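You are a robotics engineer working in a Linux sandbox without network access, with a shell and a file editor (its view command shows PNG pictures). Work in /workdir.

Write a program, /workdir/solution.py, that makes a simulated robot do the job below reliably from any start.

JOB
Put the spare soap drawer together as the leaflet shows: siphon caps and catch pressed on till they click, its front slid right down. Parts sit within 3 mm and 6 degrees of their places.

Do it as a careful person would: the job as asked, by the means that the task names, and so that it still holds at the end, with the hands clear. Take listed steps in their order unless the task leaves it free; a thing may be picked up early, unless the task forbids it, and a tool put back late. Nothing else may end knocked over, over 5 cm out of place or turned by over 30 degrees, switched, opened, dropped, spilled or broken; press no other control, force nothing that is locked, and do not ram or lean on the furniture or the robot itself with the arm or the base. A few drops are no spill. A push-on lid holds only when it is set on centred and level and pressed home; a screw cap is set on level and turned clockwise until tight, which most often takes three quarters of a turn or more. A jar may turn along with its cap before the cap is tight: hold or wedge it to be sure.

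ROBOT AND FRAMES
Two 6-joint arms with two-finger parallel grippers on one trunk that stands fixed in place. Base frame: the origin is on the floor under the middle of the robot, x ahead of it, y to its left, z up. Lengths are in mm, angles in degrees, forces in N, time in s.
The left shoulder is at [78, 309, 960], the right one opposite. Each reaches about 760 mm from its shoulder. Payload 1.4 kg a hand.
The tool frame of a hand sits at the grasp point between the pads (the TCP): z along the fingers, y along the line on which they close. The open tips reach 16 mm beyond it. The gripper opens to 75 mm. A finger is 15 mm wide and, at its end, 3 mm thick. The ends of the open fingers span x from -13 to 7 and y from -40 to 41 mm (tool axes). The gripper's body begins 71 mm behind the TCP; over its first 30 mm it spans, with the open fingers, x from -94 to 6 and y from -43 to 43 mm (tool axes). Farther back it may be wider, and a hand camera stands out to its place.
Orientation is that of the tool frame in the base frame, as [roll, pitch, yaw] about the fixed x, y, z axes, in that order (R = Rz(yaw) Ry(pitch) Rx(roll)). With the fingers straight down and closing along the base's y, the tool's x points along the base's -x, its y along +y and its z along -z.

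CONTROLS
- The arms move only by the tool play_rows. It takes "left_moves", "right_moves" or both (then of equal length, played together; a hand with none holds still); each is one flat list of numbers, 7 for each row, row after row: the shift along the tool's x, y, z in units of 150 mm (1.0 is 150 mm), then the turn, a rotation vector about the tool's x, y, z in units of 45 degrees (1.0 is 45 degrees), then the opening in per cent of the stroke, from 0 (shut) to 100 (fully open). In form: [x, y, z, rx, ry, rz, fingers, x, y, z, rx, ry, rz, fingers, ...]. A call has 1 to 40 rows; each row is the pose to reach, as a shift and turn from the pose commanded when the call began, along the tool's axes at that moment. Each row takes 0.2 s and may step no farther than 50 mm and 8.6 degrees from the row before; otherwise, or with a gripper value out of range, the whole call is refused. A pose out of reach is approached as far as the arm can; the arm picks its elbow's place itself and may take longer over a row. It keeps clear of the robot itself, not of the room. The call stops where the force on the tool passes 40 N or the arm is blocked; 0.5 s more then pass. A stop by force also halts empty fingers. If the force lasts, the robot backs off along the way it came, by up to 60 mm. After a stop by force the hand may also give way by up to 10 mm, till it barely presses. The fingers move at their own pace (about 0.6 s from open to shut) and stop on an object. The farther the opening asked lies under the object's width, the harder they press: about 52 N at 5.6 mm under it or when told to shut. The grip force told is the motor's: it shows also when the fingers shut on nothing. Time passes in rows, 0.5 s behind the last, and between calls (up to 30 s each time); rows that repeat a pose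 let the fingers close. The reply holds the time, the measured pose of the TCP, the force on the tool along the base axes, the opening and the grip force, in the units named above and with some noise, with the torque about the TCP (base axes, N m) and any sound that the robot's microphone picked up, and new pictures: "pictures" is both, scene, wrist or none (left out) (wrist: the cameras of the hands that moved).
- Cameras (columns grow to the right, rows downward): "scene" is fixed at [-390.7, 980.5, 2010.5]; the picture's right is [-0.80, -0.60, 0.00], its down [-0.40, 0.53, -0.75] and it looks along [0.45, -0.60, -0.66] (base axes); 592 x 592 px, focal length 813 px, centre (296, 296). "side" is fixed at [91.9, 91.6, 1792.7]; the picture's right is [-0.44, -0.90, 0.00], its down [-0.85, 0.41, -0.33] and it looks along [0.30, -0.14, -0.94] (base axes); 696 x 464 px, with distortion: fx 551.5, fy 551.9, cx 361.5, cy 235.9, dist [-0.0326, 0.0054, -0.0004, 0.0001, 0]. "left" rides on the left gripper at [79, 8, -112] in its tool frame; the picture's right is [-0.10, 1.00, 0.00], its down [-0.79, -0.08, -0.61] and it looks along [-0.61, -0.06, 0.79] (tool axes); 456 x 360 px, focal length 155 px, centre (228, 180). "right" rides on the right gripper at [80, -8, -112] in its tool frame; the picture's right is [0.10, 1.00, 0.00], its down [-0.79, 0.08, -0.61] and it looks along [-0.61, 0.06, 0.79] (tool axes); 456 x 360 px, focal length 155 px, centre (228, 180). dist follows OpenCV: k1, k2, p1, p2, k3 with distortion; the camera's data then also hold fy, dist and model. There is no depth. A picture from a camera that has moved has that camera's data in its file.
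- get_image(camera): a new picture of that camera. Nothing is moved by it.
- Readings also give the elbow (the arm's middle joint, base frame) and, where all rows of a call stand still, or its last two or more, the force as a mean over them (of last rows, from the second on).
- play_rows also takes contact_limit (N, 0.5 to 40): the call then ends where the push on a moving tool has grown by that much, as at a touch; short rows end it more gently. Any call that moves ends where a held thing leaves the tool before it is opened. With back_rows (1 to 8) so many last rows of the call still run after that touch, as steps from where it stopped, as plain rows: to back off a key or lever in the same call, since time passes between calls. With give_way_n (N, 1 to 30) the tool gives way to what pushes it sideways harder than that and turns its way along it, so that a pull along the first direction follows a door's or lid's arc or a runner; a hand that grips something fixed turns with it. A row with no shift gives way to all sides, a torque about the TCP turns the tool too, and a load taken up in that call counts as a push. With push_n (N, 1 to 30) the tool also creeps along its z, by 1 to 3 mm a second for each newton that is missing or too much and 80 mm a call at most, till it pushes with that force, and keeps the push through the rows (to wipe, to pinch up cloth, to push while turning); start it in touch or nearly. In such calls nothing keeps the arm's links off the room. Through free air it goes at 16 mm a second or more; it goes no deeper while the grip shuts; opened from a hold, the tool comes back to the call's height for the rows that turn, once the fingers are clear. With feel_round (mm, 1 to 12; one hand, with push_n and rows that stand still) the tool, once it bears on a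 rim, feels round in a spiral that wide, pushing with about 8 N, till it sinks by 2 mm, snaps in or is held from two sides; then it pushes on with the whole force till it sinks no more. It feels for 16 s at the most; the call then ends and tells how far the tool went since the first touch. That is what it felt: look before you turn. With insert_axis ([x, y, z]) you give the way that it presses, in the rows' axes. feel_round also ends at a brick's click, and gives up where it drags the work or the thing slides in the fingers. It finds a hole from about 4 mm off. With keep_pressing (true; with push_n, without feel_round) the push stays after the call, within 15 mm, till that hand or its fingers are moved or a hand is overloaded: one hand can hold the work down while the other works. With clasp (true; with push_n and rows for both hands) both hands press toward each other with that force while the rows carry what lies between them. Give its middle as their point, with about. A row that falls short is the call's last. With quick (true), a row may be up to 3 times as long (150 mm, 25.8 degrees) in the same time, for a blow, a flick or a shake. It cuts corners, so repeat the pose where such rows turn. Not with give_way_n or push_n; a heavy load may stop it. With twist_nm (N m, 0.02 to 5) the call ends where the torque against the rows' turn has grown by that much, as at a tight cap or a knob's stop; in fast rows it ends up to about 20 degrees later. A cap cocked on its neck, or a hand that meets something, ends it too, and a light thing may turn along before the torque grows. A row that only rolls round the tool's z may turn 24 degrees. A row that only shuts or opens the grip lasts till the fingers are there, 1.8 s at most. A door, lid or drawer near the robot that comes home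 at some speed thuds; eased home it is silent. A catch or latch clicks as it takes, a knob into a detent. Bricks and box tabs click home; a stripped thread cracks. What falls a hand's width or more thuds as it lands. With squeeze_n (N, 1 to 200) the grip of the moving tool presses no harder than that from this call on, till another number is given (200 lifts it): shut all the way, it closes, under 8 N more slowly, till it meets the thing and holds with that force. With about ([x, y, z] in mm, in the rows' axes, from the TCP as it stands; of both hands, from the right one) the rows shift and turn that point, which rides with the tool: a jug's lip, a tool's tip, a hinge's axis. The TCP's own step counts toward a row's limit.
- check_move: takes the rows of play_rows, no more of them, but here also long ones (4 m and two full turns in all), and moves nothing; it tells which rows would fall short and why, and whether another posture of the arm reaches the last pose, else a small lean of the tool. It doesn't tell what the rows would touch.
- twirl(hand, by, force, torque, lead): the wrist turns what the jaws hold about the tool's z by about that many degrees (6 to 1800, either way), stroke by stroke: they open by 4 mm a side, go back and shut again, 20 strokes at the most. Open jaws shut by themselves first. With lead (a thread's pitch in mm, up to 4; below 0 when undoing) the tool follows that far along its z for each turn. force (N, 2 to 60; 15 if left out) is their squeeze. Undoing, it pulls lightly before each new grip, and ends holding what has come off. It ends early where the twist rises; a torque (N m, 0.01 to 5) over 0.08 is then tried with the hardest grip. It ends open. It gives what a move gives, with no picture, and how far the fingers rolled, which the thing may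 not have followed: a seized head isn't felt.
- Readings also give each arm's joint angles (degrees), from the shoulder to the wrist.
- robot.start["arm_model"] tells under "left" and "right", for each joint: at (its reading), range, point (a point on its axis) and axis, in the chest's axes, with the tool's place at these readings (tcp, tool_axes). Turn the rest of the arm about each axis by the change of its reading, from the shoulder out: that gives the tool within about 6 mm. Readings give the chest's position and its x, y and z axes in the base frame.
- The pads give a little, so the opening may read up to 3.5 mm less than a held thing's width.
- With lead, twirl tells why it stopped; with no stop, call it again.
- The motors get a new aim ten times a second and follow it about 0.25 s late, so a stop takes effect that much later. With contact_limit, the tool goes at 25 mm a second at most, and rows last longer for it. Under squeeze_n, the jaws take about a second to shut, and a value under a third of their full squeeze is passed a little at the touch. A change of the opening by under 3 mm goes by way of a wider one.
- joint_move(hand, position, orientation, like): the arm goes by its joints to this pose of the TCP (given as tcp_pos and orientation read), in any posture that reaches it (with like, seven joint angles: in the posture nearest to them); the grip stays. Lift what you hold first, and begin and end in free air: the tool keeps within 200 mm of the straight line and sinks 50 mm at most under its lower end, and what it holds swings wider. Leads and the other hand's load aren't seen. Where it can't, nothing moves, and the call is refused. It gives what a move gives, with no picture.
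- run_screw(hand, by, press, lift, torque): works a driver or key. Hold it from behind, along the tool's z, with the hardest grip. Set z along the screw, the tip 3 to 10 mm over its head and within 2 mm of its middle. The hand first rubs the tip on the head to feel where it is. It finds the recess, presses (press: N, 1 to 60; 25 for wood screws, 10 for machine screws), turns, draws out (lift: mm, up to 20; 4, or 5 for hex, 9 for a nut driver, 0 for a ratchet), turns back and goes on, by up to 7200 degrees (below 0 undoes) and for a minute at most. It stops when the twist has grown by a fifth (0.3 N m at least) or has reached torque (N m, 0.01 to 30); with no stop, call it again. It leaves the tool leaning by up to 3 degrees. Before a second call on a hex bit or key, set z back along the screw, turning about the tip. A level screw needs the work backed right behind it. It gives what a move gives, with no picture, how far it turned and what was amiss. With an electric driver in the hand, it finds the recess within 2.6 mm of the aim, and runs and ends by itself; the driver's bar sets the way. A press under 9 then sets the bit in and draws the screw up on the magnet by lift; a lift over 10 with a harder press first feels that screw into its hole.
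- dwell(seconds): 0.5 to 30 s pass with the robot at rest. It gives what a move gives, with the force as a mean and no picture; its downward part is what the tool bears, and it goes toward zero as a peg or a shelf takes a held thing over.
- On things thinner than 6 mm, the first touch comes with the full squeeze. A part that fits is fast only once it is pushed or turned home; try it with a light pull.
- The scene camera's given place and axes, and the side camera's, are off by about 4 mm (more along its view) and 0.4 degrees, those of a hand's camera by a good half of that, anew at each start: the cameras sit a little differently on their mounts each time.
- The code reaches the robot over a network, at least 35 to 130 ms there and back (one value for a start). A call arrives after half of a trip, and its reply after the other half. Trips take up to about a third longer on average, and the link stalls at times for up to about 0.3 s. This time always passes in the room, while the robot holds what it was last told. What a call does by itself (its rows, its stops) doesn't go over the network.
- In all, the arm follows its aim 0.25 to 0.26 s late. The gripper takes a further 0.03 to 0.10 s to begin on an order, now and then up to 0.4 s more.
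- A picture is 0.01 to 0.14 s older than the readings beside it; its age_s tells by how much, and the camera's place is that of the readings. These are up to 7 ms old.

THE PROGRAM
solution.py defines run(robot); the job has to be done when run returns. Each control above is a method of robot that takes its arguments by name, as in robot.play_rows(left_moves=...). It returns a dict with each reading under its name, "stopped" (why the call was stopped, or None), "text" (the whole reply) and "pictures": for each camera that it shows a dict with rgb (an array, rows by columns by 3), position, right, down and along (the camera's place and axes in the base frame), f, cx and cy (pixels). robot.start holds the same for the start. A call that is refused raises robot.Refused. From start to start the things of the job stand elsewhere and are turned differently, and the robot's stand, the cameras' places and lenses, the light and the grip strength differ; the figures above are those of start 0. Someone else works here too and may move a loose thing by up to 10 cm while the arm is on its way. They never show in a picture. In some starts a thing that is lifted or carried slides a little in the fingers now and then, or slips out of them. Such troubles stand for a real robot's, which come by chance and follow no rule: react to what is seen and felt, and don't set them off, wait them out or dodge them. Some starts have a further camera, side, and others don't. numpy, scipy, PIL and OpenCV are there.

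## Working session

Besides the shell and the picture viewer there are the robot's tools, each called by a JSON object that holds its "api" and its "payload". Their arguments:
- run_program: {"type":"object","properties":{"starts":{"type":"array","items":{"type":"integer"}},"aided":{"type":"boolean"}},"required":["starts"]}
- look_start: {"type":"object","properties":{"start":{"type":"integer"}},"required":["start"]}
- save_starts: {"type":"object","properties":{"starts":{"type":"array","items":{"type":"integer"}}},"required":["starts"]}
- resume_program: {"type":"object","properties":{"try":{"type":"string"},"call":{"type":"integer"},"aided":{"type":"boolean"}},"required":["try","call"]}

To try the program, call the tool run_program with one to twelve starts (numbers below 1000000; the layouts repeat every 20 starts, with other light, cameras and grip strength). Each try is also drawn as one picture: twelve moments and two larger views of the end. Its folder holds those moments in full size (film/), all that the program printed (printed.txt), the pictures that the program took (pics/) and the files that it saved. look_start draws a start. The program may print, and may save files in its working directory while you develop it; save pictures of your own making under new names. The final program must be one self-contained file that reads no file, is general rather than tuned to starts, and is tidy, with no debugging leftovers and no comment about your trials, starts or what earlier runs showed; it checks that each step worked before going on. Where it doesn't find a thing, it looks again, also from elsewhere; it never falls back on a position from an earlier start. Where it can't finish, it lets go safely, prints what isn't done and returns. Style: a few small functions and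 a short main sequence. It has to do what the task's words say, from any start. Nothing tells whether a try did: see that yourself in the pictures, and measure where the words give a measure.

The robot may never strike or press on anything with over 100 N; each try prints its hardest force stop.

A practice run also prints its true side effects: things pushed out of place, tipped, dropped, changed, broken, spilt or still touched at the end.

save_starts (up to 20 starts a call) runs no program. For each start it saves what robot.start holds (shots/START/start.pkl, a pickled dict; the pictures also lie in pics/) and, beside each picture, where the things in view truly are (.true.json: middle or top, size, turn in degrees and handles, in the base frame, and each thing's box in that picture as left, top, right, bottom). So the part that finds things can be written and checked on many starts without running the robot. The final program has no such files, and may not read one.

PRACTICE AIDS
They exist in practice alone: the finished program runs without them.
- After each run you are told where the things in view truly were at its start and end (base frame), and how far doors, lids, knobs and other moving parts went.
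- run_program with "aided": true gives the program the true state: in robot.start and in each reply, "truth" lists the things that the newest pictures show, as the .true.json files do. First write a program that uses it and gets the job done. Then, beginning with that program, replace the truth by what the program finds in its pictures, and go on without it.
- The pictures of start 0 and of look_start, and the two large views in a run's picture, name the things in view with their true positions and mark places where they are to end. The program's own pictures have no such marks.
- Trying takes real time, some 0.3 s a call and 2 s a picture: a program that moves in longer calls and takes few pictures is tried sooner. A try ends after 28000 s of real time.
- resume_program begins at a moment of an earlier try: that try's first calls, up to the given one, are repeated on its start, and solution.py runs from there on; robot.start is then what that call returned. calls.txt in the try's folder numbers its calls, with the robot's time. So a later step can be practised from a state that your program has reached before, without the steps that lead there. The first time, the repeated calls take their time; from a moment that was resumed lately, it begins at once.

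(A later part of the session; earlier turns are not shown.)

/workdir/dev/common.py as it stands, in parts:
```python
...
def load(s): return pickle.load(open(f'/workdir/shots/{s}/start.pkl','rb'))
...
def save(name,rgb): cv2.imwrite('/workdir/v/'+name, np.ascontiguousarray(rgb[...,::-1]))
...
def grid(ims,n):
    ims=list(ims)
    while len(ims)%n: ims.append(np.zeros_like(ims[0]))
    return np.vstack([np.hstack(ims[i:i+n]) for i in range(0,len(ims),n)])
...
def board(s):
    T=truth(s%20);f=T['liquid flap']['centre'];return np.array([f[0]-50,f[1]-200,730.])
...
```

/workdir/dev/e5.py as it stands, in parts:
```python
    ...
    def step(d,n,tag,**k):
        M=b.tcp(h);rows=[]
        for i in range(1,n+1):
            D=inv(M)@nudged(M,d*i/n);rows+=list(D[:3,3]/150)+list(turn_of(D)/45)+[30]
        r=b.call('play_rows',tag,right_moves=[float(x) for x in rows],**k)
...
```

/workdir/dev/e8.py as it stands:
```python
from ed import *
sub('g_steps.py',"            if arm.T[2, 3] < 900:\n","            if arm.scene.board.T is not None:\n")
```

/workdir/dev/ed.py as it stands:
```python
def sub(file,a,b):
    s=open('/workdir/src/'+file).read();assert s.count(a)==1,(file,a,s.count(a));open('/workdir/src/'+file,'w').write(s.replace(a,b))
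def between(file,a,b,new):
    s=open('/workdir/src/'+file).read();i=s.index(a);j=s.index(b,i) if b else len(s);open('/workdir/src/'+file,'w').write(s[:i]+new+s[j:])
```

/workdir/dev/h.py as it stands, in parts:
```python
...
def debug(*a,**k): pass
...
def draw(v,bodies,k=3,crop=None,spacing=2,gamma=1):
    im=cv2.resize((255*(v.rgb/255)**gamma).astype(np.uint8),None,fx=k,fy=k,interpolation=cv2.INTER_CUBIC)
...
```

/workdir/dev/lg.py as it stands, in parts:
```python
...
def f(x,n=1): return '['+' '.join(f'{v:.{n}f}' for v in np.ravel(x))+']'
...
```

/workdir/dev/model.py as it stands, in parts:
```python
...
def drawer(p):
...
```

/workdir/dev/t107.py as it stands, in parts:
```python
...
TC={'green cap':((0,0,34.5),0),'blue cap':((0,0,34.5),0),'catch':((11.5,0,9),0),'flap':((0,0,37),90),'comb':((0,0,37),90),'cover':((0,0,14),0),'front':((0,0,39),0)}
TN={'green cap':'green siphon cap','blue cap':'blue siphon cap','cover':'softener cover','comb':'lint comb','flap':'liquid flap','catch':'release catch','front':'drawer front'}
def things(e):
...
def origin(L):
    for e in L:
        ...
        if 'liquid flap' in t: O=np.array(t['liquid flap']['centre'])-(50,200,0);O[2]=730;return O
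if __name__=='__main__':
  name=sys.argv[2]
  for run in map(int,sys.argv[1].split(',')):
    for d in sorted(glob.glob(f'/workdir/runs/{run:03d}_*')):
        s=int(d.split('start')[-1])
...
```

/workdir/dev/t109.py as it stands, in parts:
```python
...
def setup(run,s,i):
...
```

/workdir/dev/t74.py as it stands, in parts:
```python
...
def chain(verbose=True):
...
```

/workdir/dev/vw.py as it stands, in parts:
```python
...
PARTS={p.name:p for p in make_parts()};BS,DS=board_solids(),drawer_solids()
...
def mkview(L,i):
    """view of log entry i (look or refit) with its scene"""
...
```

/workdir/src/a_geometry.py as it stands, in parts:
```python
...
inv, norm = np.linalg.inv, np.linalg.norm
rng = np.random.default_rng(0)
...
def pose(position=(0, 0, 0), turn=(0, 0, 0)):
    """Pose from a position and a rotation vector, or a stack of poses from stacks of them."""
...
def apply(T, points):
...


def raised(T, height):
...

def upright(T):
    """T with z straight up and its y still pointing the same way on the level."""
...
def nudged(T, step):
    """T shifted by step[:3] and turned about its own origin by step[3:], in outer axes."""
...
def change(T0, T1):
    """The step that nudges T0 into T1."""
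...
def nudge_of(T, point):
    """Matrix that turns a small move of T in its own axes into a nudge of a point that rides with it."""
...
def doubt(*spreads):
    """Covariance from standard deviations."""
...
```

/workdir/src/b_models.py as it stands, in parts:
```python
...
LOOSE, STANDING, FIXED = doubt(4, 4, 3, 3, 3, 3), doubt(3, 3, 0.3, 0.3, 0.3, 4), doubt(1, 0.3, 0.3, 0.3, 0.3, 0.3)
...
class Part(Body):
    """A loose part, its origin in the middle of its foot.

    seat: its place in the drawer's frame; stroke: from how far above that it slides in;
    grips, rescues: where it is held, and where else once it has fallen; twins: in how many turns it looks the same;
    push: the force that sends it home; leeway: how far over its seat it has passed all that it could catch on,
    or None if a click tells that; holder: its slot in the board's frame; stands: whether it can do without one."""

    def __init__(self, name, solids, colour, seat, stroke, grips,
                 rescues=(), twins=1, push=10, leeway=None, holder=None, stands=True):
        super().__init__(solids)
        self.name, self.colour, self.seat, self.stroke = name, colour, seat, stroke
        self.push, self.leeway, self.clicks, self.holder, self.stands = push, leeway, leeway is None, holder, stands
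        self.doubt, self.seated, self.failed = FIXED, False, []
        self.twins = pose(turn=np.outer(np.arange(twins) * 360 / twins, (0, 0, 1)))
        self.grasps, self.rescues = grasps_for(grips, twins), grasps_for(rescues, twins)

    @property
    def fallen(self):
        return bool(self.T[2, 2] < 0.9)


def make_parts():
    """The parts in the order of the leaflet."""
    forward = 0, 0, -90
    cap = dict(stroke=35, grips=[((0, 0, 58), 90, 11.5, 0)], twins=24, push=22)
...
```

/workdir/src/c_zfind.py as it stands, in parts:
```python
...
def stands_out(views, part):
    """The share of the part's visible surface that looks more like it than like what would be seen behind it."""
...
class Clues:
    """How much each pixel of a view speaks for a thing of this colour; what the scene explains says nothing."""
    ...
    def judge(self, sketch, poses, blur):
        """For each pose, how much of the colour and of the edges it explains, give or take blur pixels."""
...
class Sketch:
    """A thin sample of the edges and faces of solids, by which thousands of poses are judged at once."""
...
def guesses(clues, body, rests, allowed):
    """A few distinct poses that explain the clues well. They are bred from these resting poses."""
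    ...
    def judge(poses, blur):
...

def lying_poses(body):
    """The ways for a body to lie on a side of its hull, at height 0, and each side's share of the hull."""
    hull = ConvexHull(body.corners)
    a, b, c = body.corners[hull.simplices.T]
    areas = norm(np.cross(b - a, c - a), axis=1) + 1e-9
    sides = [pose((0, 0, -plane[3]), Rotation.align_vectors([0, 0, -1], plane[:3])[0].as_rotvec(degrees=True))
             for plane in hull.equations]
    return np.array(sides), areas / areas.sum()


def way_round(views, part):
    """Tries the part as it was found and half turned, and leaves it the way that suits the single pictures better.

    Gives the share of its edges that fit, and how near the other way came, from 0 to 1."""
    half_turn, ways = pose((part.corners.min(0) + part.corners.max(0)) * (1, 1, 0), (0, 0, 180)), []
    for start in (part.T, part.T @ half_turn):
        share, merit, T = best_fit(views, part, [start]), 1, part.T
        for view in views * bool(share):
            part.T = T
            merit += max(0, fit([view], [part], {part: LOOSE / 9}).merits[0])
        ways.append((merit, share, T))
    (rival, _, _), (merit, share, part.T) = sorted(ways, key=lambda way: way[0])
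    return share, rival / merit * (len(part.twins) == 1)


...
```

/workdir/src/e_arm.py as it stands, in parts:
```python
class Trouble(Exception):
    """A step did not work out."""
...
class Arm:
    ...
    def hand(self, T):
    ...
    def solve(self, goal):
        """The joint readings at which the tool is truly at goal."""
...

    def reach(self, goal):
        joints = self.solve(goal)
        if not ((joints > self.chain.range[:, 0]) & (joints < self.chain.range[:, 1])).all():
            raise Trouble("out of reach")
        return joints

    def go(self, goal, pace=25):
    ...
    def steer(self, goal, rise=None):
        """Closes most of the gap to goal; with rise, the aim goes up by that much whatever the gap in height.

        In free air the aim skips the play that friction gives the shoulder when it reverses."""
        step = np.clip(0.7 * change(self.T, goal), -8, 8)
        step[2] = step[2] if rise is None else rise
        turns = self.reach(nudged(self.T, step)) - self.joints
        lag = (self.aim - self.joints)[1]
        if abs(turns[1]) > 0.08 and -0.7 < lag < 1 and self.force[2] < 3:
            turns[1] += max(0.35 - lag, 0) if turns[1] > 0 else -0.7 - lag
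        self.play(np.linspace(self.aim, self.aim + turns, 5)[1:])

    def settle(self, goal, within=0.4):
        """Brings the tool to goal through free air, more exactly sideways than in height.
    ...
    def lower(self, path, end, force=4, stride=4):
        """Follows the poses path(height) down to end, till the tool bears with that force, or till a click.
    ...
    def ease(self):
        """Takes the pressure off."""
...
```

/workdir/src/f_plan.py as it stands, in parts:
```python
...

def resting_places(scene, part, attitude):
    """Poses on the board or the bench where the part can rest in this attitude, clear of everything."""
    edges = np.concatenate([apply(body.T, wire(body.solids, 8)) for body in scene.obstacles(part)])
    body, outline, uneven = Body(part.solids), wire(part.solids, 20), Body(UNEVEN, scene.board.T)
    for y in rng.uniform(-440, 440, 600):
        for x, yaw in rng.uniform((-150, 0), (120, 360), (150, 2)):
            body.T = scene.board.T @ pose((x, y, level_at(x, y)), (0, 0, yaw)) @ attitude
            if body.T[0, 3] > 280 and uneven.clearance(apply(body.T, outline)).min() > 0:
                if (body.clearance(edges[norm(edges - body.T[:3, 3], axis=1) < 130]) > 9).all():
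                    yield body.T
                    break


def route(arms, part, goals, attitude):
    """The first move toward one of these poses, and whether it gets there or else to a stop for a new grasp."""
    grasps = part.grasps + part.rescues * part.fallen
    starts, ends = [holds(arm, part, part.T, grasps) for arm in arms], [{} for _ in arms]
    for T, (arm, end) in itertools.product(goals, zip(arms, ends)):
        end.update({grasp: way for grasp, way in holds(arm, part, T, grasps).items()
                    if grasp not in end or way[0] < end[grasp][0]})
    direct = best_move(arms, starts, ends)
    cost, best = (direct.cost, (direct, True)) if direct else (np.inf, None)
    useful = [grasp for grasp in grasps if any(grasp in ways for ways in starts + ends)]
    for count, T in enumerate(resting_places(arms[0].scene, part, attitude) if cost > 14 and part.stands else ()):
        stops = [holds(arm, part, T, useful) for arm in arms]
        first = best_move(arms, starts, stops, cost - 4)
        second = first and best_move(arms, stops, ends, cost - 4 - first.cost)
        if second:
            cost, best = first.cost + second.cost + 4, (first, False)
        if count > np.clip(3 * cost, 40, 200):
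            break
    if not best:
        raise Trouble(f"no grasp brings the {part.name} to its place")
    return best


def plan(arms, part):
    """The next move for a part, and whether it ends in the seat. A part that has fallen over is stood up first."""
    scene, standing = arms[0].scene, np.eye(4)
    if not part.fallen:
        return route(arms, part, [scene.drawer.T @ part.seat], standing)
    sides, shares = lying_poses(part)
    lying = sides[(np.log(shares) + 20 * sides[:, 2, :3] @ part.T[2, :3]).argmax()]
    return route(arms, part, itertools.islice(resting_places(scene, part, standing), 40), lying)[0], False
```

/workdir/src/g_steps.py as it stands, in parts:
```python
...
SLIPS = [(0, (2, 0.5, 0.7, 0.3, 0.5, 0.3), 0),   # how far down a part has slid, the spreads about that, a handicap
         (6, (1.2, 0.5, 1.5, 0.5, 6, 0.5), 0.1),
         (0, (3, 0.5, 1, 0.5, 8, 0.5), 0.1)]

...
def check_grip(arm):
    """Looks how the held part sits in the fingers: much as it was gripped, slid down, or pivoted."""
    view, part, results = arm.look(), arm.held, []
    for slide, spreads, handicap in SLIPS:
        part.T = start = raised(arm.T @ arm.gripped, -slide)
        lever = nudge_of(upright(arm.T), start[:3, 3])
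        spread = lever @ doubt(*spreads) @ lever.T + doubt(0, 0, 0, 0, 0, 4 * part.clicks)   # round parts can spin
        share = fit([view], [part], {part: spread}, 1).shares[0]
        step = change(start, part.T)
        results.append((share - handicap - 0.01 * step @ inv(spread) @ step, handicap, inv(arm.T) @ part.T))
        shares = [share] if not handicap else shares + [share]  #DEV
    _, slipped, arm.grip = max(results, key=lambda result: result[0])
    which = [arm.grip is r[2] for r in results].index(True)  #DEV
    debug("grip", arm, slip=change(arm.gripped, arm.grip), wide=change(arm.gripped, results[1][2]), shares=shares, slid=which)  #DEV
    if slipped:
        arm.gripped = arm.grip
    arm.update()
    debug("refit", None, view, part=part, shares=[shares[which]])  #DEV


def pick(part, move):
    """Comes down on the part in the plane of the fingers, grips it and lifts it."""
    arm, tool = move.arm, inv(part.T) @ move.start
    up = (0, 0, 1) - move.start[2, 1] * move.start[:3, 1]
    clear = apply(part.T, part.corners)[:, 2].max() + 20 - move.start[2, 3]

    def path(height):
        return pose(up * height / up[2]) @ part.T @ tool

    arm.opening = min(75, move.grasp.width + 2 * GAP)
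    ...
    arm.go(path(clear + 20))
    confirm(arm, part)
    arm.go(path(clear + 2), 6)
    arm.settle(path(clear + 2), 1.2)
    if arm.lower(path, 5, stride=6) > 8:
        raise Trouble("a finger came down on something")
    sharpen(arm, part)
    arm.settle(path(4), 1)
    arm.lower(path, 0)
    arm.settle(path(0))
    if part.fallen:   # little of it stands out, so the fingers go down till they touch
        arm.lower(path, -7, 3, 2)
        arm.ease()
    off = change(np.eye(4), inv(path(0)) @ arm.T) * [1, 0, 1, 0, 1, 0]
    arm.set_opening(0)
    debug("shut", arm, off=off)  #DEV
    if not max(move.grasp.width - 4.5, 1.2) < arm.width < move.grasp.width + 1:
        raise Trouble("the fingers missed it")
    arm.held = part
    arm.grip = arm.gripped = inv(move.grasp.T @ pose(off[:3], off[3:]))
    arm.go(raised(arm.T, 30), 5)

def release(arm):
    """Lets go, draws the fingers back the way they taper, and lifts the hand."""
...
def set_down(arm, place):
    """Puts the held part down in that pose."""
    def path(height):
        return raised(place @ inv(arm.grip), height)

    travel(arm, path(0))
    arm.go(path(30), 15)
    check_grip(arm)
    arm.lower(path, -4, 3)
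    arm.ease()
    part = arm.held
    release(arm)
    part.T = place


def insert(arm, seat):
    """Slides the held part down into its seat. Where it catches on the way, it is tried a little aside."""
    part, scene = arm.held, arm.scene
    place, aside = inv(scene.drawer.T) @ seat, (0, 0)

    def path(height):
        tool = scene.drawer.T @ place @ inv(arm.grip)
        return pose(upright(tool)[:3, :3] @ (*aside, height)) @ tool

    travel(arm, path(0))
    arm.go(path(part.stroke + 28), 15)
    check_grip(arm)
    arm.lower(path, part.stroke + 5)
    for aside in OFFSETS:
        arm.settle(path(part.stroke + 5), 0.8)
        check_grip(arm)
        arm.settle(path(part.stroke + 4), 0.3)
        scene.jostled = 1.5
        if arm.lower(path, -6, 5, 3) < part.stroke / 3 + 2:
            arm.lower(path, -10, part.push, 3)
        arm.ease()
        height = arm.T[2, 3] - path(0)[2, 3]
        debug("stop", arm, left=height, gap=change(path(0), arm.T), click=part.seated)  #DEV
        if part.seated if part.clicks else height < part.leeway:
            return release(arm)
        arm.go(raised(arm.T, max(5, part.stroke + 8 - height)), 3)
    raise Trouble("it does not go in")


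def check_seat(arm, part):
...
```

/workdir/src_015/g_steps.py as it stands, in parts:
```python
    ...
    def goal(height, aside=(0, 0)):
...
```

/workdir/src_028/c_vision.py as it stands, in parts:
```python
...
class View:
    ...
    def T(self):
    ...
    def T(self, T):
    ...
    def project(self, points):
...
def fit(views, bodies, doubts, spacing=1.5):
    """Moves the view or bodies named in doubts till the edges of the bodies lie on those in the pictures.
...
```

```bash
cd /workdir/dev; cat > t114.py <<'E'
from vw import *
from lg import f
from t107 import things,TN,TC,origin
def replay(L,i):
    e,r=L[i],L[i+1];v=mkview(L,i+1);n=e['held'];part=PARTS[n];k=v.scene.index(v.named[n]);v.scene[k]=part
    gripped=nudged(e['grip'],-e['slip']);out=[]
    for slide,spreads,handicap in SLIPS:
        part.T=start=raised(e['T']@gripped,-slide)
        lever=nudge_of(upright(e['T']),start[:3,3]);spread=lever@doubt(*spreads)@lever.T+doubt(0,0,0,0,0,4*part.clicks)
        share=fit([v],[part],{part:spread},1).shares[0];step=change(start,part.T)
        out.append((share,0.01*step@inv(spread)@step,part.T))
    return v,part,out
if __name__=='__main__':
  for run in range(24,30):
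    for d in sorted(glob.glob(f'/workdir/runs/{run:03d}_*')):
        s=int(d.split('start')[-1]);L=log(run,s);O=origin(L)
        for i,e in enumerate(L):
            if e['kind']=='grip' and (e.get('slid')==1 or e['shares'][1]>e['shares'][0]+.06):
                v,part,out=replay(L,i);r=L[i+1];t=things(r).get(TN[part.name])
                if not t: continue
                px=[v.project(apply(o[2],part.corners)) for o in out];d=px[1]-px[0]
                ez=[(apply(o[2],TC[part.name][0])-r['poses'][0][1][:3,3]-(np.array(t['centre'])-O))[2] for o in out]
                print(run,s,i,part.name,int(e.get('slid',0)),f([o[0] for o in out],2),f([o[1] for o in out],2),'px mean %.1f max %.1f shift %.1f'%(norm(d,axis=1).mean(),norm(d,axis=1).max(),norm(d.mean(0))),'ez',f(ez),'tilt',t['tilt'],'RIGHT' if abs(ez[1])<abs(ez[0]) else 'wrong')
E
python t114.py | cut -c1-200
```

```text
24 1 259 front 1 [0.56 0.81 0.69] [0.02 0.15 0.09] px mean 6.4 max 18.8 shift 6.1 ez [14.9 4.5 18.2] tilt 3 RIGHT
24 13 119 front 1 [0.45 0.64 0.64] [0.06 0.14 0.03] px mean 2.9 max 6.5 shift 1.9 ez [6.3 3.5 5.2] tilt 97 RIGHT
24 13 366 front 1 [0.54 0.77 0.62] [0.05 0.06 0.07] px mean 2.2 max 4.0 shift 1.4 ez [8.6 1.9 7.3] tilt 1 RIGHT
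24 2 156 front 0 [0.66 0.85 0.66] [0.01 0.13 0.01] px mean 0.8 max 2.1 shift 0.6 ez [0.6 -0.8 0.7] tilt 1 wrong
24 8 156 front 1 [0.64 0.79 0.78] [0.05 0.04 0.04] px mean 1.7 max 2.9 shift 1.0 ez [10.3 4.5 8.9] tilt 2 RIGHT
24 8 200 front 0 [0.70 0.77 0.71] [0.02 0.02 0.02] px mean 1.4 max 2.8 shift 1.3 ez [0.7 -3.3 0.3] tilt 2 wrong
25 14 280 green cap 1 [0.39 0.52 0.55] [0.02 0.01 0.04] px mean 3.8 max 4.2 shift 3.8 ez [11.4 4.4 10.9] tilt 2 RIGHT
25 14 292 green cap 1 [0.58 0.76 0.56] [0.00 0.02 0.05] px mean 4.5 max 6.1 shift 4.5 ez [5.8 -1.8 5.1] tilt 1 RIGHT
25 9 113 green cap 1 [0.73 0.86 0.83] [0.03 0.03 0.05] px mean 1.5 max 2.3 shift 1.4 ez [2.1 -0.7 1.2] tilt 91 RIGHT
26 9 112 green cap 0 [0.72 0.85 0.81] [0.02 0.08 0.03] px mean 1.6 max 2.5 shift 1.5 ez [2.1 -0.7 1.3] tilt 91 RIGHT
27 3002 85 green cap 0 [0.79 0.90 0.88] [0.00 0.10 0.01] px mean 2.0 max 4.4 shift 2.0 ez [0.3 -2.4 -0.0] tilt 4 wrong
27 3002 102 green cap 0 [0.77 0.86 0.85] [0.00 0.11 0.01] px mean 1.7 max 3.8 shift 1.7 ez [0.1 -2.1 -0.0] tilt 4 wrong
27 3002 165 green cap 0 [0.77 0.85 0.85] [0.01 0.11 0.01] px mean 2.0 max 4.4 shift 2.0 ez [0.0 -2.5 -0.4] tilt 4 wrong
27 3002 190 green cap 0 [0.75 0.85 0.85] [0.00 0.11 0.01] px mean 2.0 max 4.5 shift 1.9 ez [0.4 -2.2 -0.1] tilt 4 wrong
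27 3007 928 front 1 [0.59 0.63 0.64] [0.04 0.02 0.04] px mean 2.1 max 4.1 shift 2.0 ez [7.4 1.5 6.8] tilt 0 RIGHT
27 3007 966 front 0 [0.68 0.72 0.65] [0.00 0.02 0.00] px mean 1.3 max 2.6 shift 1.1 ez [1.5 -2.4 1.2] tilt 1 wrong
27 3008 522 catch 0 [0.60 0.82 0.85] [0.02 0.15 0.01] px mean 2.0 max 3.0 shift 2.0 ez [3.1 2.1 3.5] tilt 2 RIGHT
27 3008 576 front 0 [0.57 0.67 0.61] [0.02 0.02 0.02] px mean 2.0 max 4.2 shift 1.8 ez [1.0 -4.8 1.2] tilt 1 wrong
27 3016 305 cover 0 [0.66 0.75 0.69] [0.05 0.03 0.03] px mean 1.1 max 1.6 shift 1.0 ez [0.2 -2.4 0.5] tilt 3 wrong
27 3016 340 cover 0 [0.69 0.76 0.69] [0.03 0.02 0.03] px mean 1.6 max 2.1 shift 1.5 ez [0.5 -2.6 -0.3] tilt 2 wrong
27 3016 571 catch 0 [0.54 0.63 0.70] [0.01 0.03 0.01] px mean 1.7 max 2.8 shift 1.6 ez [0.0 -3.6 -0.5] tilt 1 wrong
27 3016 582 catch 0 [0.61 0.70 0.60] [0.01 0.04 0.00] px mean 1.6 max 2.7 shift 1.4 ez [0.2 -2.9 0.3] tilt 0 wrong
27 3020 588 catch 0 [0.84 0.90 0.84] [0.01 0.04 0.00] px mean 1.1 max 2.3 shift 0.2 ez [0.3 -3.9 0.4] tilt 1 wrong
27 3020 715 front 0 [0.70 0.76 0.70] [0.03 0.08 0.10] px mean 1.7 max 4.6 shift 0.8 ez [1.6 -2.9 -0.9] tilt 1 wrong
27 3021 278 cover 0 [0.82 0.87 0.83] [0.01 0.12 0.01] px mean 0.8 max 2.6 shift 0.7 ez [-0.9 -2.5 -1.4] tilt 1 wrong
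27 3021 375 comb 0 [0.80 0.87 0.81] [0.01 0.00 0.01] px mean 3.4 max 6.2 shift 3.4 ez [5.8 -0.3 5.6] tilt 1 RIGHT
28 5000 313 cover 1 [0.66 0.76 0.75] [0.11 0.03 0.07] px mean 0.8 max 1.9 shift 0.5 ez [1.2 -0.5 0.5] tilt 3 RIGHT
28 5006 241 cover 0 [0.72 0.81 0.79] [0.01 0.09 0.03] px mean 1.4 max 2.1 shift 1.4 ez [-0.7 -1.9 -1.6] tilt 0 wrong
28 5011 224 cover 1 [0.67 0.75 0.71] [0.06 0.01 0.03] px mean 2.0 max 2.8 shift 2.0 ez [1.2 -2.3 0.8] tilt 3 wrong
28 5011 235 cover 1 [0.64 0.82 0.71] [0.02 0.08 0.02] px mean 1.4 max 1.8 shift 1.3 ez [-1.4 -4.4 -1.5] tilt 3 wrong
28 5011 782 catch 0 [0.46 0.54 0.46] [0.00 0.04 0.00] px mean 1.2 max 3.8 shift 0.6 ez [-0.4 -4.8 -0.3] tilt 29 wrong
28 5011 843 catch 0 [0.42 0.52 0.41] [0.00 0.03 0.00] px mean 1.4 max 4.2 shift 1.0 ez [-0.6 -5.5 -0.6] tilt 28 wrong
28 5011 1014 catch 0 [0.44 0.55 0.49] [0.00 0.04 0.00] px mean 1.5 max 4.6 shift 1.1 ez [0.6 -4.1 0.7] tilt 31 wrong
28 5012 535 catch 0 [0.83 0.88 0.83] [0.01 0.10 0.01] px mean 2.4 max 3.5 shift 2.4 ez [-0.4 -2.3 -0.1] tilt 1 wrong
28 5014 239 cover 0 [0.63 0.71 0.63] [0.03 0.03 0.02] px mean 1.6 max 2.5 shift 1.6 ez [1.1 -2.7 0.8] tilt 2 wrong
28 5014 391 cover 1 [0.72 0.77 0.77] [0.10 0.02 0.11] px mean 1.8 max 2.9 shift 1.8 ez [2.1 -0.2 1.1] tilt 1 RIGHT
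28 5015 273 cover 0 [0.72 0.80 0.79] [0.00 0.13 0.00] px mean 0.8 max 1.4 shift 0.6 ez [-1.1 -2.0 -1.1] tilt 0 wrong
28 5015 622 front 0 [0.72 0.79 0.74] [0.01 0.06 0.01] px mean 1.1 max 2.1 shift 1.1 ez [-0.9 -3.3 -1.0] tilt 2 wrong
28 5016 739 front 1 [0.60 0.72 0.72] [0.03 0.03 0.05] px mean 4.3 max 5.8 shift 4.2 ez [-0.5 -6.7 -1.1] tilt 0 wrong
28 5023 279 cover 0 [0.73 0.80 0.73] [0.06 0.11 0.04] px mean 1.5 max 2.0 shift 1.4 ez [-0.2 -2.6 0.2] tilt 1 wrong
28 5023 314 cover 0 [0.70 0.76 0.72] [0.01 0.11 0.01] px mean 0.8 max 1.2 shift 0.8 ez [-0.9 -2.4 -0.8] tilt 0 wrong
28 5023 482 flap 0 [0.73 0.81 0.76] [0.00 0.01 0.00] px mean 1.7 max 3.2 shift 1.2 ez [-0.2 -5.4 -0.3] tilt 0 wrong
29 6000 750 front 1 [0.45 0.63 0.60] [0.01 0.03 0.05] px mean 1.9 max 4.3 shift 0.8 ez [0.2 -5.2 -0.9] tilt 1 wrong
29 6004 227 cover 1 [0.56 0.73 0.75] [0.07 0.03 0.08] px mean 1.3 max 4.4 shift 1.0 ez [2.9 -0.3 1.5] tilt 3 RIGHT
29 6007 481 flap 0 [0.71 0.80 0.74] [0.00 0.00 0.01] px mean 3.8 max 4.9 shift 3.8 ez [-0.7 -6.9 -0.9] tilt 1 wrong
29 6007 632 front 0 [0.71 0.72 0.72] [0.05 0.09 0.03] px mean 1.1 max 2.2 shift 0.9 ez [1.9 -1.1 2.4] tilt 1 RIGHT
29 6011 240 cover 0 [0.71 0.79 0.72] [0.01 0.12 0.01] px mean 0.1 max 0.4 shift 0.0 ez [-1.1 -1.5 -1.1] tilt 0 wrong
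29 6013 708 catch 1 [0.54 0.63 0.53] [0.00 0.02 0.00] px mean 1.8 max 3.2 shift 1.7 ez [-3.2 -6.5 -3.0] tilt 1 wrong
29 6013 1050 catch 0 [0.47 0.55 0.59] [0.01 0.07 0.01] px mean 1.5 max 3.2 shift 0.5 ez [0.7 -0.6 1.5] tilt 90 RIGHT
29 6013 1062 catch 1 [0.40 0.54 0.43] [0.00 0.01 0.00] px mean 5.5 max 6.2 shift 5.5 ez [0.3 -6.5 1.3] tilt 90 wrong
29 6013 1338 catch 0 [0.41 0.48 0.55] [0.00 0.02 0.07] px mean 2.8 max 4.8 shift 2.7 ez [-12.5 -16.9 -11.4] tilt 90 wrong
29 6013 1391 catch 1 [0.35 0.49 0.37] [0.00 0.01 0.00] px mean 2.8 max 4.3 shift 2.8 ez [-12.3 -17.0 -12.6] tilt 91 wrong
29 6013 1549 catch 0 [0.40 0.46 0.42] [0.00 0.03 0.01] px mean 1.1 max 2.3 shift 0.2 ez [1.1 -1.4 2.7] tilt 90 wrong
29 6016 285 cover 0 [0.70 0.78 0.72] [0.00 0.13 0.00] px mean 0.8 max 1.4 shift 0.8 ez [-1.2 -2.0 -1.1] tilt 1 wrong
29 6017 509 catch 2 [0.66 0.76 0.63] [0.00 0.04 0.00] px mean 1.3 max 2.3 shift 1.2 ez [0.4 -2.5 0.3] tilt 1 wrong
29 6019 219 cover 1 [0.66 0.77 0.68] [0.03 0.06 0.01] px mean 0.8 max 2.6 shift 0.8 ez [-0.1 -2.2 0.0] tilt 0 wrong
```

```bash
cd /workdir; cp -r src src_029; cd dev; cat ed.py; cat drop.py; python - <<'E'
from ed import *
sub('e_arm',"""    def reach(self, goal):
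        joints = self.solve(goal)
        if not ((joints > self.chain.range[:, 0]) & (joints < self.chain.range[:, 1])).all():
            raise Trouble("out of reach")
        return joints
""","""    def reach(self, goal, leans=(0, 8, -8, 16, -16)):
        \"\"\"The joint readings for a pose, with the tool leant in or out by the first of these angles that works.\"\"\"
        across = np.cross((0, 0, 1), goal[:3, 3] - self.chain.points[0])
        for lean in leans:
            joints = self.solve(nudged(goal, np.r_[0, 0, 0, lean * across / norm(across)]))
            if ((joints > self.chain.range[:, 0]) & (joints < self.chain.range[:, 1])).all():
                return joints
        raise Trouble("out of reach")
""")
sub('e_arm',"turns = self.reach(nudged(self.T, step)) - self.joints","turns = self.reach(nudged(self.T, step), [0]) - self.joints")
E
python - <<'E'
import pickle
s=pickle.load(open('/workdir/shots/0/start.pkl','rb'));print(s['arm_model']['left']['range'],s['arm_model']['left']['point'])
E
```

```text
def sub(file,a,b):
    s=open('/workdir/src/'+file).read();assert s.count(a)==1,(file,a,s.count(a));open('/workdir/src/'+file,'w').write(s.replace(a,b))
def between(file,a,b,new):
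    s=open('/workdir/src/'+file).read();i=s.index(a);j=s.index(b,i) if b else len(s);open('/workdir/src/'+file,'w').write(s[:i]+new+s[j:])
# dev scenario: let chosen parts fall over once, then fit only those
_pick=pick;DONE=set()
def pick(part,move):
    _pick(part,move)
    if part.name in DONE: return
    DONE.add(part.name);arm=move.arm
    r=np.random.default_rng(int(abs(arm.robot.start['right_tcp_pos'][0])*100))
    if part.name=='front': goal=nudged(arm.T,np.r_[0,0,0,part.T[:3,1]*TILT])
    else:
        goal=raised(arm.T,5)
        a=r.uniform(0,360)
        for k in range(12):
            g=nudged(raised(arm.T,25),np.r_[0,0,0,35*np.cos(np.radians(a+97*k)),35*np.sin(np.radians(a+97*k)),0])
            if strain(arm,g[None])[0]<5 and g[2,2]<-.7 and g[2,0]<.4: goal=g;break
        arm.go(raised(arm.T,25),8)
    arm.go(goal,6)
    if part.name=='front': arm.go(raised(arm.T,-15),6)
    arm.held=None;arm.set_opening(70)
    raise Trouble('dev drop')
_make=make_parts;_assemble=assemble
def assemble(arms,part):
    if part.name in WHICH(arms[0].scene.board.T[:3,3]): _assemble(arms,part)
[[-148.0, 173.0], [-88.0, 118.0], [0.0, 0.0], [2.0, 175.0], [-88.0, 88.0], [2.0, 178.0], [-118.0, 118.0]] [[60.0, 300.0, -40.9], [77.7, 309.2, 0.0], [77.7, 309.2, 0.0], [99.4, 320.5, 262.9], [321.9, 436.7, 238.4], [356.9, 455.0, 164.3], [321.6, 437.1, 129.1]]Traceback (most recent call last):
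  File "<stdin>", line 2, in <module>
  File "/workdir/dev/ed.py", line 2, in sub
    s=open('/workdir/src/'+file).read();assert s.count(a)==1,(file,a,s.count(a));open('/workdir/src/'+file,'w').write(s.replace(a,b))
      ~~~~^^^^^^^^^^^^^^^^^^^^^^
FileNotFoundError: [Errno 2] No such file or directory: '/workdir/src/e_arm'
```

```bash
cd /workdir/dev; python - <<'E'
from ed import *
sub('e_arm.py',"""    def reach(self, goal):
        joints = self.solve(goal)
        if not ((joints > self.chain.range[:, 0]) & (joints < self.chain.range[:, 1])).all():
            raise Trouble("out of reach")
        return joints
""","""    def reach(self, goal, leans=(0, 8, -8, 16, -16)):
        \"\"\"The joint readings for a pose, with the tool leant in or out by the first of these angles that works.\"\"\"
        across = np.cross((0, 0, 1), goal[:3, 3] - self.chain.points[0])
        for lean in leans:
            joints = self.solve(nudged(goal, np.r_[0, 0, 0, lean * across / norm(across)]))
            if ((joints > self.chain.range[:, 0]) & (joints < self.chain.range[:, 1])).all():
                return joints
        raise Trouble("out of reach")
""")
sub('e_arm.py',"turns = self.reach(nudged(self.T, step)) - self.joints","turns = self.reach(nudged(self.T, step), [0]) - self.joints")
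sub('b_models.py',"""    @property
    def fallen(self):
        return bool(self.T[2, 2] < 0.9)
""","""    @property
    def fallen(self):
        return bool(self.T[2, 2] < 0.9)

    @property
    def low(self):
        return bool(self.fallen or self.corners[:, 2].max() < 20)
""")
sub('g_steps.py',"""def pick(part, move):
""","""def feel_ground(arm, part, path):
    \"\"\"Touches down beside a low part. That tells better than a picture how far it is along the line of sight.\"\"\"
    arm.lower(path, -9, 4, 2)
    error = apply(arm.T, arm.hand(arm.T)[0].corners)[:, 2].min() - apply(part.T, part.corners)[:, 2].min()
    sight = part.T[:3, 3] - (arm.T @ arm.mount)[:3, 3]
    debug("note", arm, what=f"ground {error:.1f} F{arm.force[2]:.0f}")  #DEV
    if arm.force[2] > 4 and abs(error) < 8:
        part.T = pose(sight * error / sight[2]) @ part.T
    arm.ease()
    return min(0, arm.T[2, 3] - path(0)[2, 3] + 1.5)


def pick(part, move):
""")
sub('g_steps.py',"""    arm.lower(path, 0)
    arm.settle(path(0))
    if part.fallen:   # little of it stands out, so the fingers go down till they touch
        arm.lower(path, -7, 3, 2)
        arm.ease()
""","""    arm.lower(path, 0)
    arm.settle(path(feel_ground(arm, part, path) if part.low else 0))
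""")
sub('g_steps.py',"    arm.lower(path, -4, 3)\n","    arm.lower(path, -12, 3)\n")
sub('g_steps.py',"""            return release(arm)
        arm.go(raised(arm.T, max(5, part.stroke + 8 - height)), 3)
""","""            return release(arm)
        arm.go(raised(arm.T, max(5, part.stroke + 8 - height)), 3)
        if height < -3:   # it went right past its seat, so it needs a new grip
            break
""")
sub('g_steps.py',"    for slide, spreads, handicap in SLIPS:\n","    for slide, spreads, handicap in SLIPS[:2 if part.low else 3]:   # a slide would not show on a low part\n")
sub('g_steps.py',"""         (6, (1.2, 0.5, 1.5, 0.5, 6, 0.5), 0.1),
         (0, (3, 0.5, 1, 0.5, 8, 0.5), 0.1)]""","""         (0, (3, 0.5, 1, 0.5, 8, 0.5), 0.1),
         (6, (1.2, 0.5, 1.5, 0.5, 6, 0.5), 0.1)]""")
E
grep -n "gGP" *.py | head; grep -n "def check_grip" -A20 ../src/g_steps.py
```

```text
lg.py:15:        elif k=='grip' and (level>0 or abs(e['slip'][[0,2,4]]).max()>2 or e.get('slid')): line+=f" {'gGP'[int(e.get('slid',0))]}{i}{f(e['slip'][[0,2,4]])}"+(f"{f(e['wide'][[0,2,4]])}{f(e['shares'],2)}" if level>0 else '')
t107.py:27:                print(run,s,i,n,'gGP'[e.get('slid',0)],'off',f(off[[0,2,4]]),'slip',f(e['slip'][[0,2,4]]),'wide',f(e['wide'][[0,2,4]]),f(e['shares'],2),'err',f(err@U),'tilt',t['tilt'],'%.0f'%np.degrees(np.arccos(T[2,2])),'->',nxt and (nxt['kind'],round(nxt.get('left',0)),nxt.get('click')))
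108:def check_grip(arm):
109-    """Looks how the held part sits in the fingers: much as it was gripped, slid down, or pivoted."""
110-    view, part, results = arm.look(), arm.held, []
111-    for slide, spreads, handicap in SLIPS[:2 if part.low else 3]:   # a slide would not show on a low part
112-        part.T = start = raised(arm.T @ arm.gripped, -slide)
113-        lever = nudge_of(upright(arm.T), start[:3, 3])
114-        spread = lever @ doubt(*spreads) @ lever.T + doubt(0, 0, 0, 0, 0, 4 * part.clicks)   # round parts can spin
115-        share = fit([view], [part], {part: spread}, 1).shares[0]
116-        step = change(start, part.T)
117-        results.append((share - handicap - 0.01 * step @ inv(spread) @ step, handicap, inv(arm.T) @ part.T))
118-        shares = [share] if not handicap else shares + [share]  #DEV
119-    _, slipped, arm.grip = max(results, key=lambda result: result[0])
120-    which = [arm.grip is r[2] for r in results].index(True)  #DEV
121-    debug("grip", arm, slip=change(arm.gripped, arm.grip), wide=change(arm.gripped, results[1][2]), shares=shares, slid=which)  #DEV
122-    if slipped:
123-        arm.gripped = arm.grip
124-    arm.update()
125-    debug("refit", None, view, part=part, shares=[shares[which]])  #DEV
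126-
127-
128-def feel_ground(arm, part, path):
```

```bash
cd /workdir/dev; python - <<'E'
from ed import *
between('c_zfind.py',"def lying_poses(body):","def way_round(",'''UPENDED, SIDEWAYS, STANDING_UP = range(3)


def posture(T):
    return np.digitize(T[..., 2, 2], (-0.6, 0.9))


def attitudes(body, kind, count=5000):
    """Random ways for a body to rest at height 0 in a kind of posture; the broader a side, the likelier."""
    if kind == STANDING_UP:
        return np.eye(4)[None]
    hull = ConvexHull(body.corners)
    sides = np.array([pose((0, 0, -plane[3]), Rotation.align_vectors([0, 0, -1], plane[:3])[0].as_rotvec(degrees=True))
                      for plane in hull.equations])
    a, b, c = body.corners[hull.simplices.T]
    areas = norm(np.cross(b - a, c - a), axis=1) * (posture(sides) == kind)
    return rng.choice(sides, count, p=areas / areas.sum())


''')
sub('c_zfind.py',"""    sides, shares = lying_poses(part)
    for rests in [np.eye(4)] + [rng.choice(sides, n, p=shares)] * bool(attempt or part.failed):
        levels, yaws = board[2, 3] + rng.choice([-10, 0, 0], n), rng.uniform(0, 360, n)
        poses += guesses(clues, part, pose(np.outer(levels, (0, 0, 1)), np.outer(yaws, (0, 0, 1))) @ rests, allowed)
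""","""    for kind in [STANDING_UP] + [SIDEWAYS, UPENDED] * bool(attempt or part.failed):
        levels, yaws = board[2, 3] + rng.choice([-10, 0, 0], n), rng.uniform(0, 360, n)
        rests = pose(np.outer(levels, (0, 0, 1)), np.outer(yaws, (0, 0, 1))) @ attitudes(part, kind, n)
        poses += guesses(clues, part, rests, allowed)
""")
sub('c_zfind.py',"def attitudes(body, kind, count=5000):","def attitudes(body, kind, count):")
sub('f_plan.py','''def resting_places(scene, part, attitude):
    """Poses on the board or the bench where the part can rest in this attitude, clear of everything."""''','''def resting_places(scene, part, rests):
    """Poses on the board or the bench where the part can rest in one of these attitudes, clear of everything."""''')
sub('f_plan.py',"    for y in rng.uniform(-440, 440, 600):\n","    for y, attitude in zip(rng.uniform(-440, 440, 600), rng.choice(rests, 600)):\n")
sub('f_plan.py',"def route(arms, part, goals, attitude):","def route(arms, part, goals, rests):")
sub('f_plan.py',"resting_places(arms[0].scene, part, attitude) if","resting_places(arms[0].scene, part, rests) if")
between('f_plan.py',"def plan(arms, part):",None,'''def plan(arms, part):
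    """The next move for a part, and whether it ends in the seat. A fallen part is first turned up, in quarter turns."""
    scene, kind = arms[0].scene, posture(part.T)
    rests = attitudes(part, kind, 100)
    if kind == STANDING_UP:
        return route(arms, part, [scene.drawer.T @ part.seat], rests)
    goals = itertools.islice(resting_places(scene, part, attitudes(part, kind + 1, 600)), 120)
    return route(arms, part, goals, rests[[(rests[:, 2, :3] @ part.T[2, :3]).argmax()]])[0], False
''')
sub('g_steps.py',"abs(error) < 8","abs(error) < 7")
E
sed -i "s/'gGP'/'gPG'/" lg.py t107.py; python t109.py | grep -v '^    ' | cut -c1-200; cat t50.py
```

```text
989 {'name': 'release catch', 'centre': [435.0, 103.0, 739.0], 'size': [41.0, 18.0, 18.0], 'yaw': 85.0, 'tilt': 90, 'foot_top_z': [729.0, 748.0]}
  best 0.6548672566371682 [-0.02 0.02 1.00]
  best 0.6592920353982301 [-0.02 0.01 1.00]
  best 0.4681818181818182 [-0.02 0.03 1.00]
  best 0.6184738955823293 [0.00 0.00 1.00]
1011 {'name': 'release catch', 'centre': [435.0, 103.0, 739.0], 'size': [41.0, 18.0, 18.0], 'yaw': 85.0, 'tilt': 90, 'foot_top_z': [729.0, 748.0]}
  best 0.5874439461883408 [0.04 -0.00 -1.00]
  best 0.5669642857142857 [0.06 0.01 -1.00]
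  best 0.3036649214659686 [0.05 -0.02 -1.00]
1411 {'name': 'release catch', 'centre': [442.0, 123.0, 739.0], 'size': [41.0, 18.0, 18.0], 'yaw': 64.0, 'tilt': 90, 'foot_top_z': [729.0, 748.0]}
  best 0.5975609756097561 [-0.00 -0.01 -1.00]
  best 0.6097560975609756 [0.00 -0.02 -1.00]
  best 0.40476190476190477 [-0.00 -0.02 -1.00]
from h import *
from lg import f
import h
class R: pass
Arm.reaches=lambda *a:True
for s in map(int,sys.argv[1].split(',')):
    r=R();r.start=load(s);sc=Scene();arms=[Arm(r,k,sc) for k in('right','left')];O=board(s);tr=truth(s)
    sc.begin(pose(O));P={p.name:p for p in sc.parts}
    SH={'green cap':'green siphon cap','blue cap':'blue siphon cap','cover':'softener cover','catch':'release catch','front':'drawer front','flap':'liquid flap','comb':'lint comb'}
    for n,p in P.items(): p.T=truepose(tr[SH[n]])
    if s in S9:
        V=list(views9(['L0','L1'],[s]));p=P['cover']
        for v in V: v.scene+=[p]
        best_fit(V,p,[p.T@pose(turn=(a,b,0)) for a in(-15,0,15) for b in (-10,0,10)],LOOSE*2)
    out=[];t=time.time()
    for p in sc.parts:
        for k in range(3):
            try: m,last=plan(arms,p)
            except Trouble: out.append(p.name+' FAIL');break
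            cam=apply(m.start,(79,0,-112))
            if p.name in('cover','catch') or m.cost>7 or not last: out.append(f"{p.name[:5]} {m.arm.side[0]}{m.cost:.0f}"+(f" w{m.grasp.width:.0f} z{f(m.start[:3,2])} cam{f(cam,0)}" if p.name=='cover' and k==0 else f" tips{apply(m.start,hand_points(30)[0])[:,2].min()-730:.0f}" if p.name=='catch' else '')+('' if last else ' >'+f((m.end@inv(m.grasp.T))[:2,3]-O[:2],0)))
            p.T=m.end@inv(m.grasp.T)
            if last: break
    print(s,' | '.join(out),round(time.time()-t),flush=True)
```

```bash
cd /workdir/dev; python t109.py | cut -c1-200 | head -24; cat > t115.py <<'E'
from t109 import *
L,sc,views,part=setup(29,6013,989)
B=sc.board.T[:3,3];O=origin(L);c=np.array([435,103,739.])-O+B
ims=[]
for s in(90,-90):
    T=pose(c,(0,0,85))@pose(turn=(s,0,0))@pose((-11.5,0,-9));part.T=T
    r=fit(views,[part],{part:LOOSE},1.5);print(s,r.shares,r.merits,change(T,part.T),stands_out(views,part))
    cl=[Clues(v,part.colour) for v in views];sk=Sketch(part.solids)
    T2=part.T;part.T=None;cl=[Clues(v,part.colour) for v in views];part.T=T2
    print([[round(float(k.judge(sk,np.array([X]),b)[0]),1) for k in cl] for X in (T2,L[989]['pT']) for b in (1,5)])
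    for v in views:
        p=v.project(c);ims.append(draw(v,[part],8,(p[0],p[1],50,50)))
save('a.png',grid(ims,3))
E
python t115.py
```

```text
989 {'name': 'release catch', 'centre': [435.0, 103.0, 739.0], 'size': [41.0, 18.0, 18.0], 'yaw': 85.0, 'tilt': 90, 'foot_top_z': [729.0, 748.0]}
    [472.3 51.2 786.4] [-0.00 -0.00 1.00] -> [468.2 59.1 781.9] [0.00 0.03 1.00] [0.46] [-6.0] 0.05
    [432.5 99.0 732.5] [0.00 0.02 1.00] -> [434.1 99.7 731.1] [-0.00 0.02 1.00] [0.45] [-10.0] 0.88
    [432.1 100.2 735.0] [-0.04 0.09 1.00] -> [433.5 98.7 733.9] [-0.03 0.10 0.99] [0.56] [18.0] 0.83
    [436.0 96.1 721.5] [0.00 0.04 1.00] -> [437.1 97.6 724.2] [0.00 0.03 1.00] [0.43] [-11.5] 0.88
    [434.1 97.7 728.6] [-0.02 0.02 1.00] -> [435.4 99.1 728.8] [-0.02 0.02 1.00] [0.67] [41.5] 0.83
    [430.2 102.5 737.1] [0.02 -0.07 1.00] -> [432.5 101.1 733.9] [0.04 -0.05 1.00] [0.59] [27.0] 0.83
    [437.8 95.5 736.4] [-0.37 0.44 0.81] -> [438.9 95.0 735.6] [-0.37 0.45 0.81] [0.48] [-3.0] 0.87
    [431.0 95.3 738.2] [-0.02 0.41 0.91] -> [431.4 96.4 736.7] [-0.02 0.43 0.90] [0.52] [7.0] 0.82
    [430.9 95.3 733.4] [0.11 0.44 0.89] -> [430.7 97.6 734.8] [0.09 0.45 0.89] [0.45] [-9.0] 0.82
    [435.6 91.1 730.6] [-0.06 0.49 0.87] -> [434.1 93.3 730.8] [-0.06 0.49 0.87] [0.44] [-10.0] 0.84
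    [433.5 94.1 725.5] [0.23 0.23 0.95] -> [432.5 94.4 726.4] [0.23 0.27 0.93] [0.52] [6.0] 0.86
    [431.6 95.5 734.2] [0.05 0.40 0.91] -> [433.2 95.7 733.5] [0.05 0.40 0.92] [0.54] [13.0] 0.81
    [433.7 100.4 750.4] [0.02 -0.08 -1.00] -> [433.4 101.0 749.1] [0.01 -0.09 -1.00] [0.57] [17.5] 0.85
    [435.0 98.2 744.5] [0.08 -0.10 -0.99] -> [434.8 98.9 744.9] [0.09 -0.09 -0.99] [0.59] [11.5] 0.96
    [439.2 94.0 739.9] [-0.03 0.02 -1.00] -> [436.9 97.7 740.5] [-0.02 0.02 -1.00] [0.51] [3.5] 0.99
  best 0.6548672566371682 [-0.02 0.02 1.00]
    [435.4 99.0 728.8] [-0.02 0.02 1.00] -> [435.4 99.1 728.9] [-0.02 0.01 1.00] [0.66] [38.5] 0.83
  best 0.6592920353982301 [-0.02 0.01 1.00]
    [437.9 121.2 728.4] [-0.02 0.02 1.00] -> [437.5 122.6 728.7] [-0.02 0.03 1.00] [0.46] [-5.5] 0.75
  best 0.4681818181818182 [-0.02 0.03 1.00]
    [435.4 99.1 730.8] [0.00 0.00 1.00] -> [434.5 99.7 730.6] [0.00 0.00 1.00] [0.63] [35.0] 0.83
  best 0.6184738955823293 [0.00 0.00 1.00]
1011 {'name': 'release catch', 'centre': [435.0, 103.0, 739.0], 'size': [41.0, 18.0, 18.0], 'yaw': 85.0, 'tilt': 90, 'foot_top_z': [729.0, 748.0]}
90 [0.84] [72.5] [ 0.54 -0.18  1.26 -0.03 -2.05  0.71] 1.0
[[107.0, 65.2, 54.3], [136.6, 100.9, 94.0], [82.1, 53.0, 44.7], [163.1, 122.7, 117.6]]
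-90 [0.58] [17.] [15.   -1.74  3.87  0.44 -1.35 -1.88] 0.6524822695035462
[[18.1, 19.6, 24.8], [83.2, 77.4, 76.5], [79.9, 48.0, 45.0], [155.6, 122.8, 119.2]]
```

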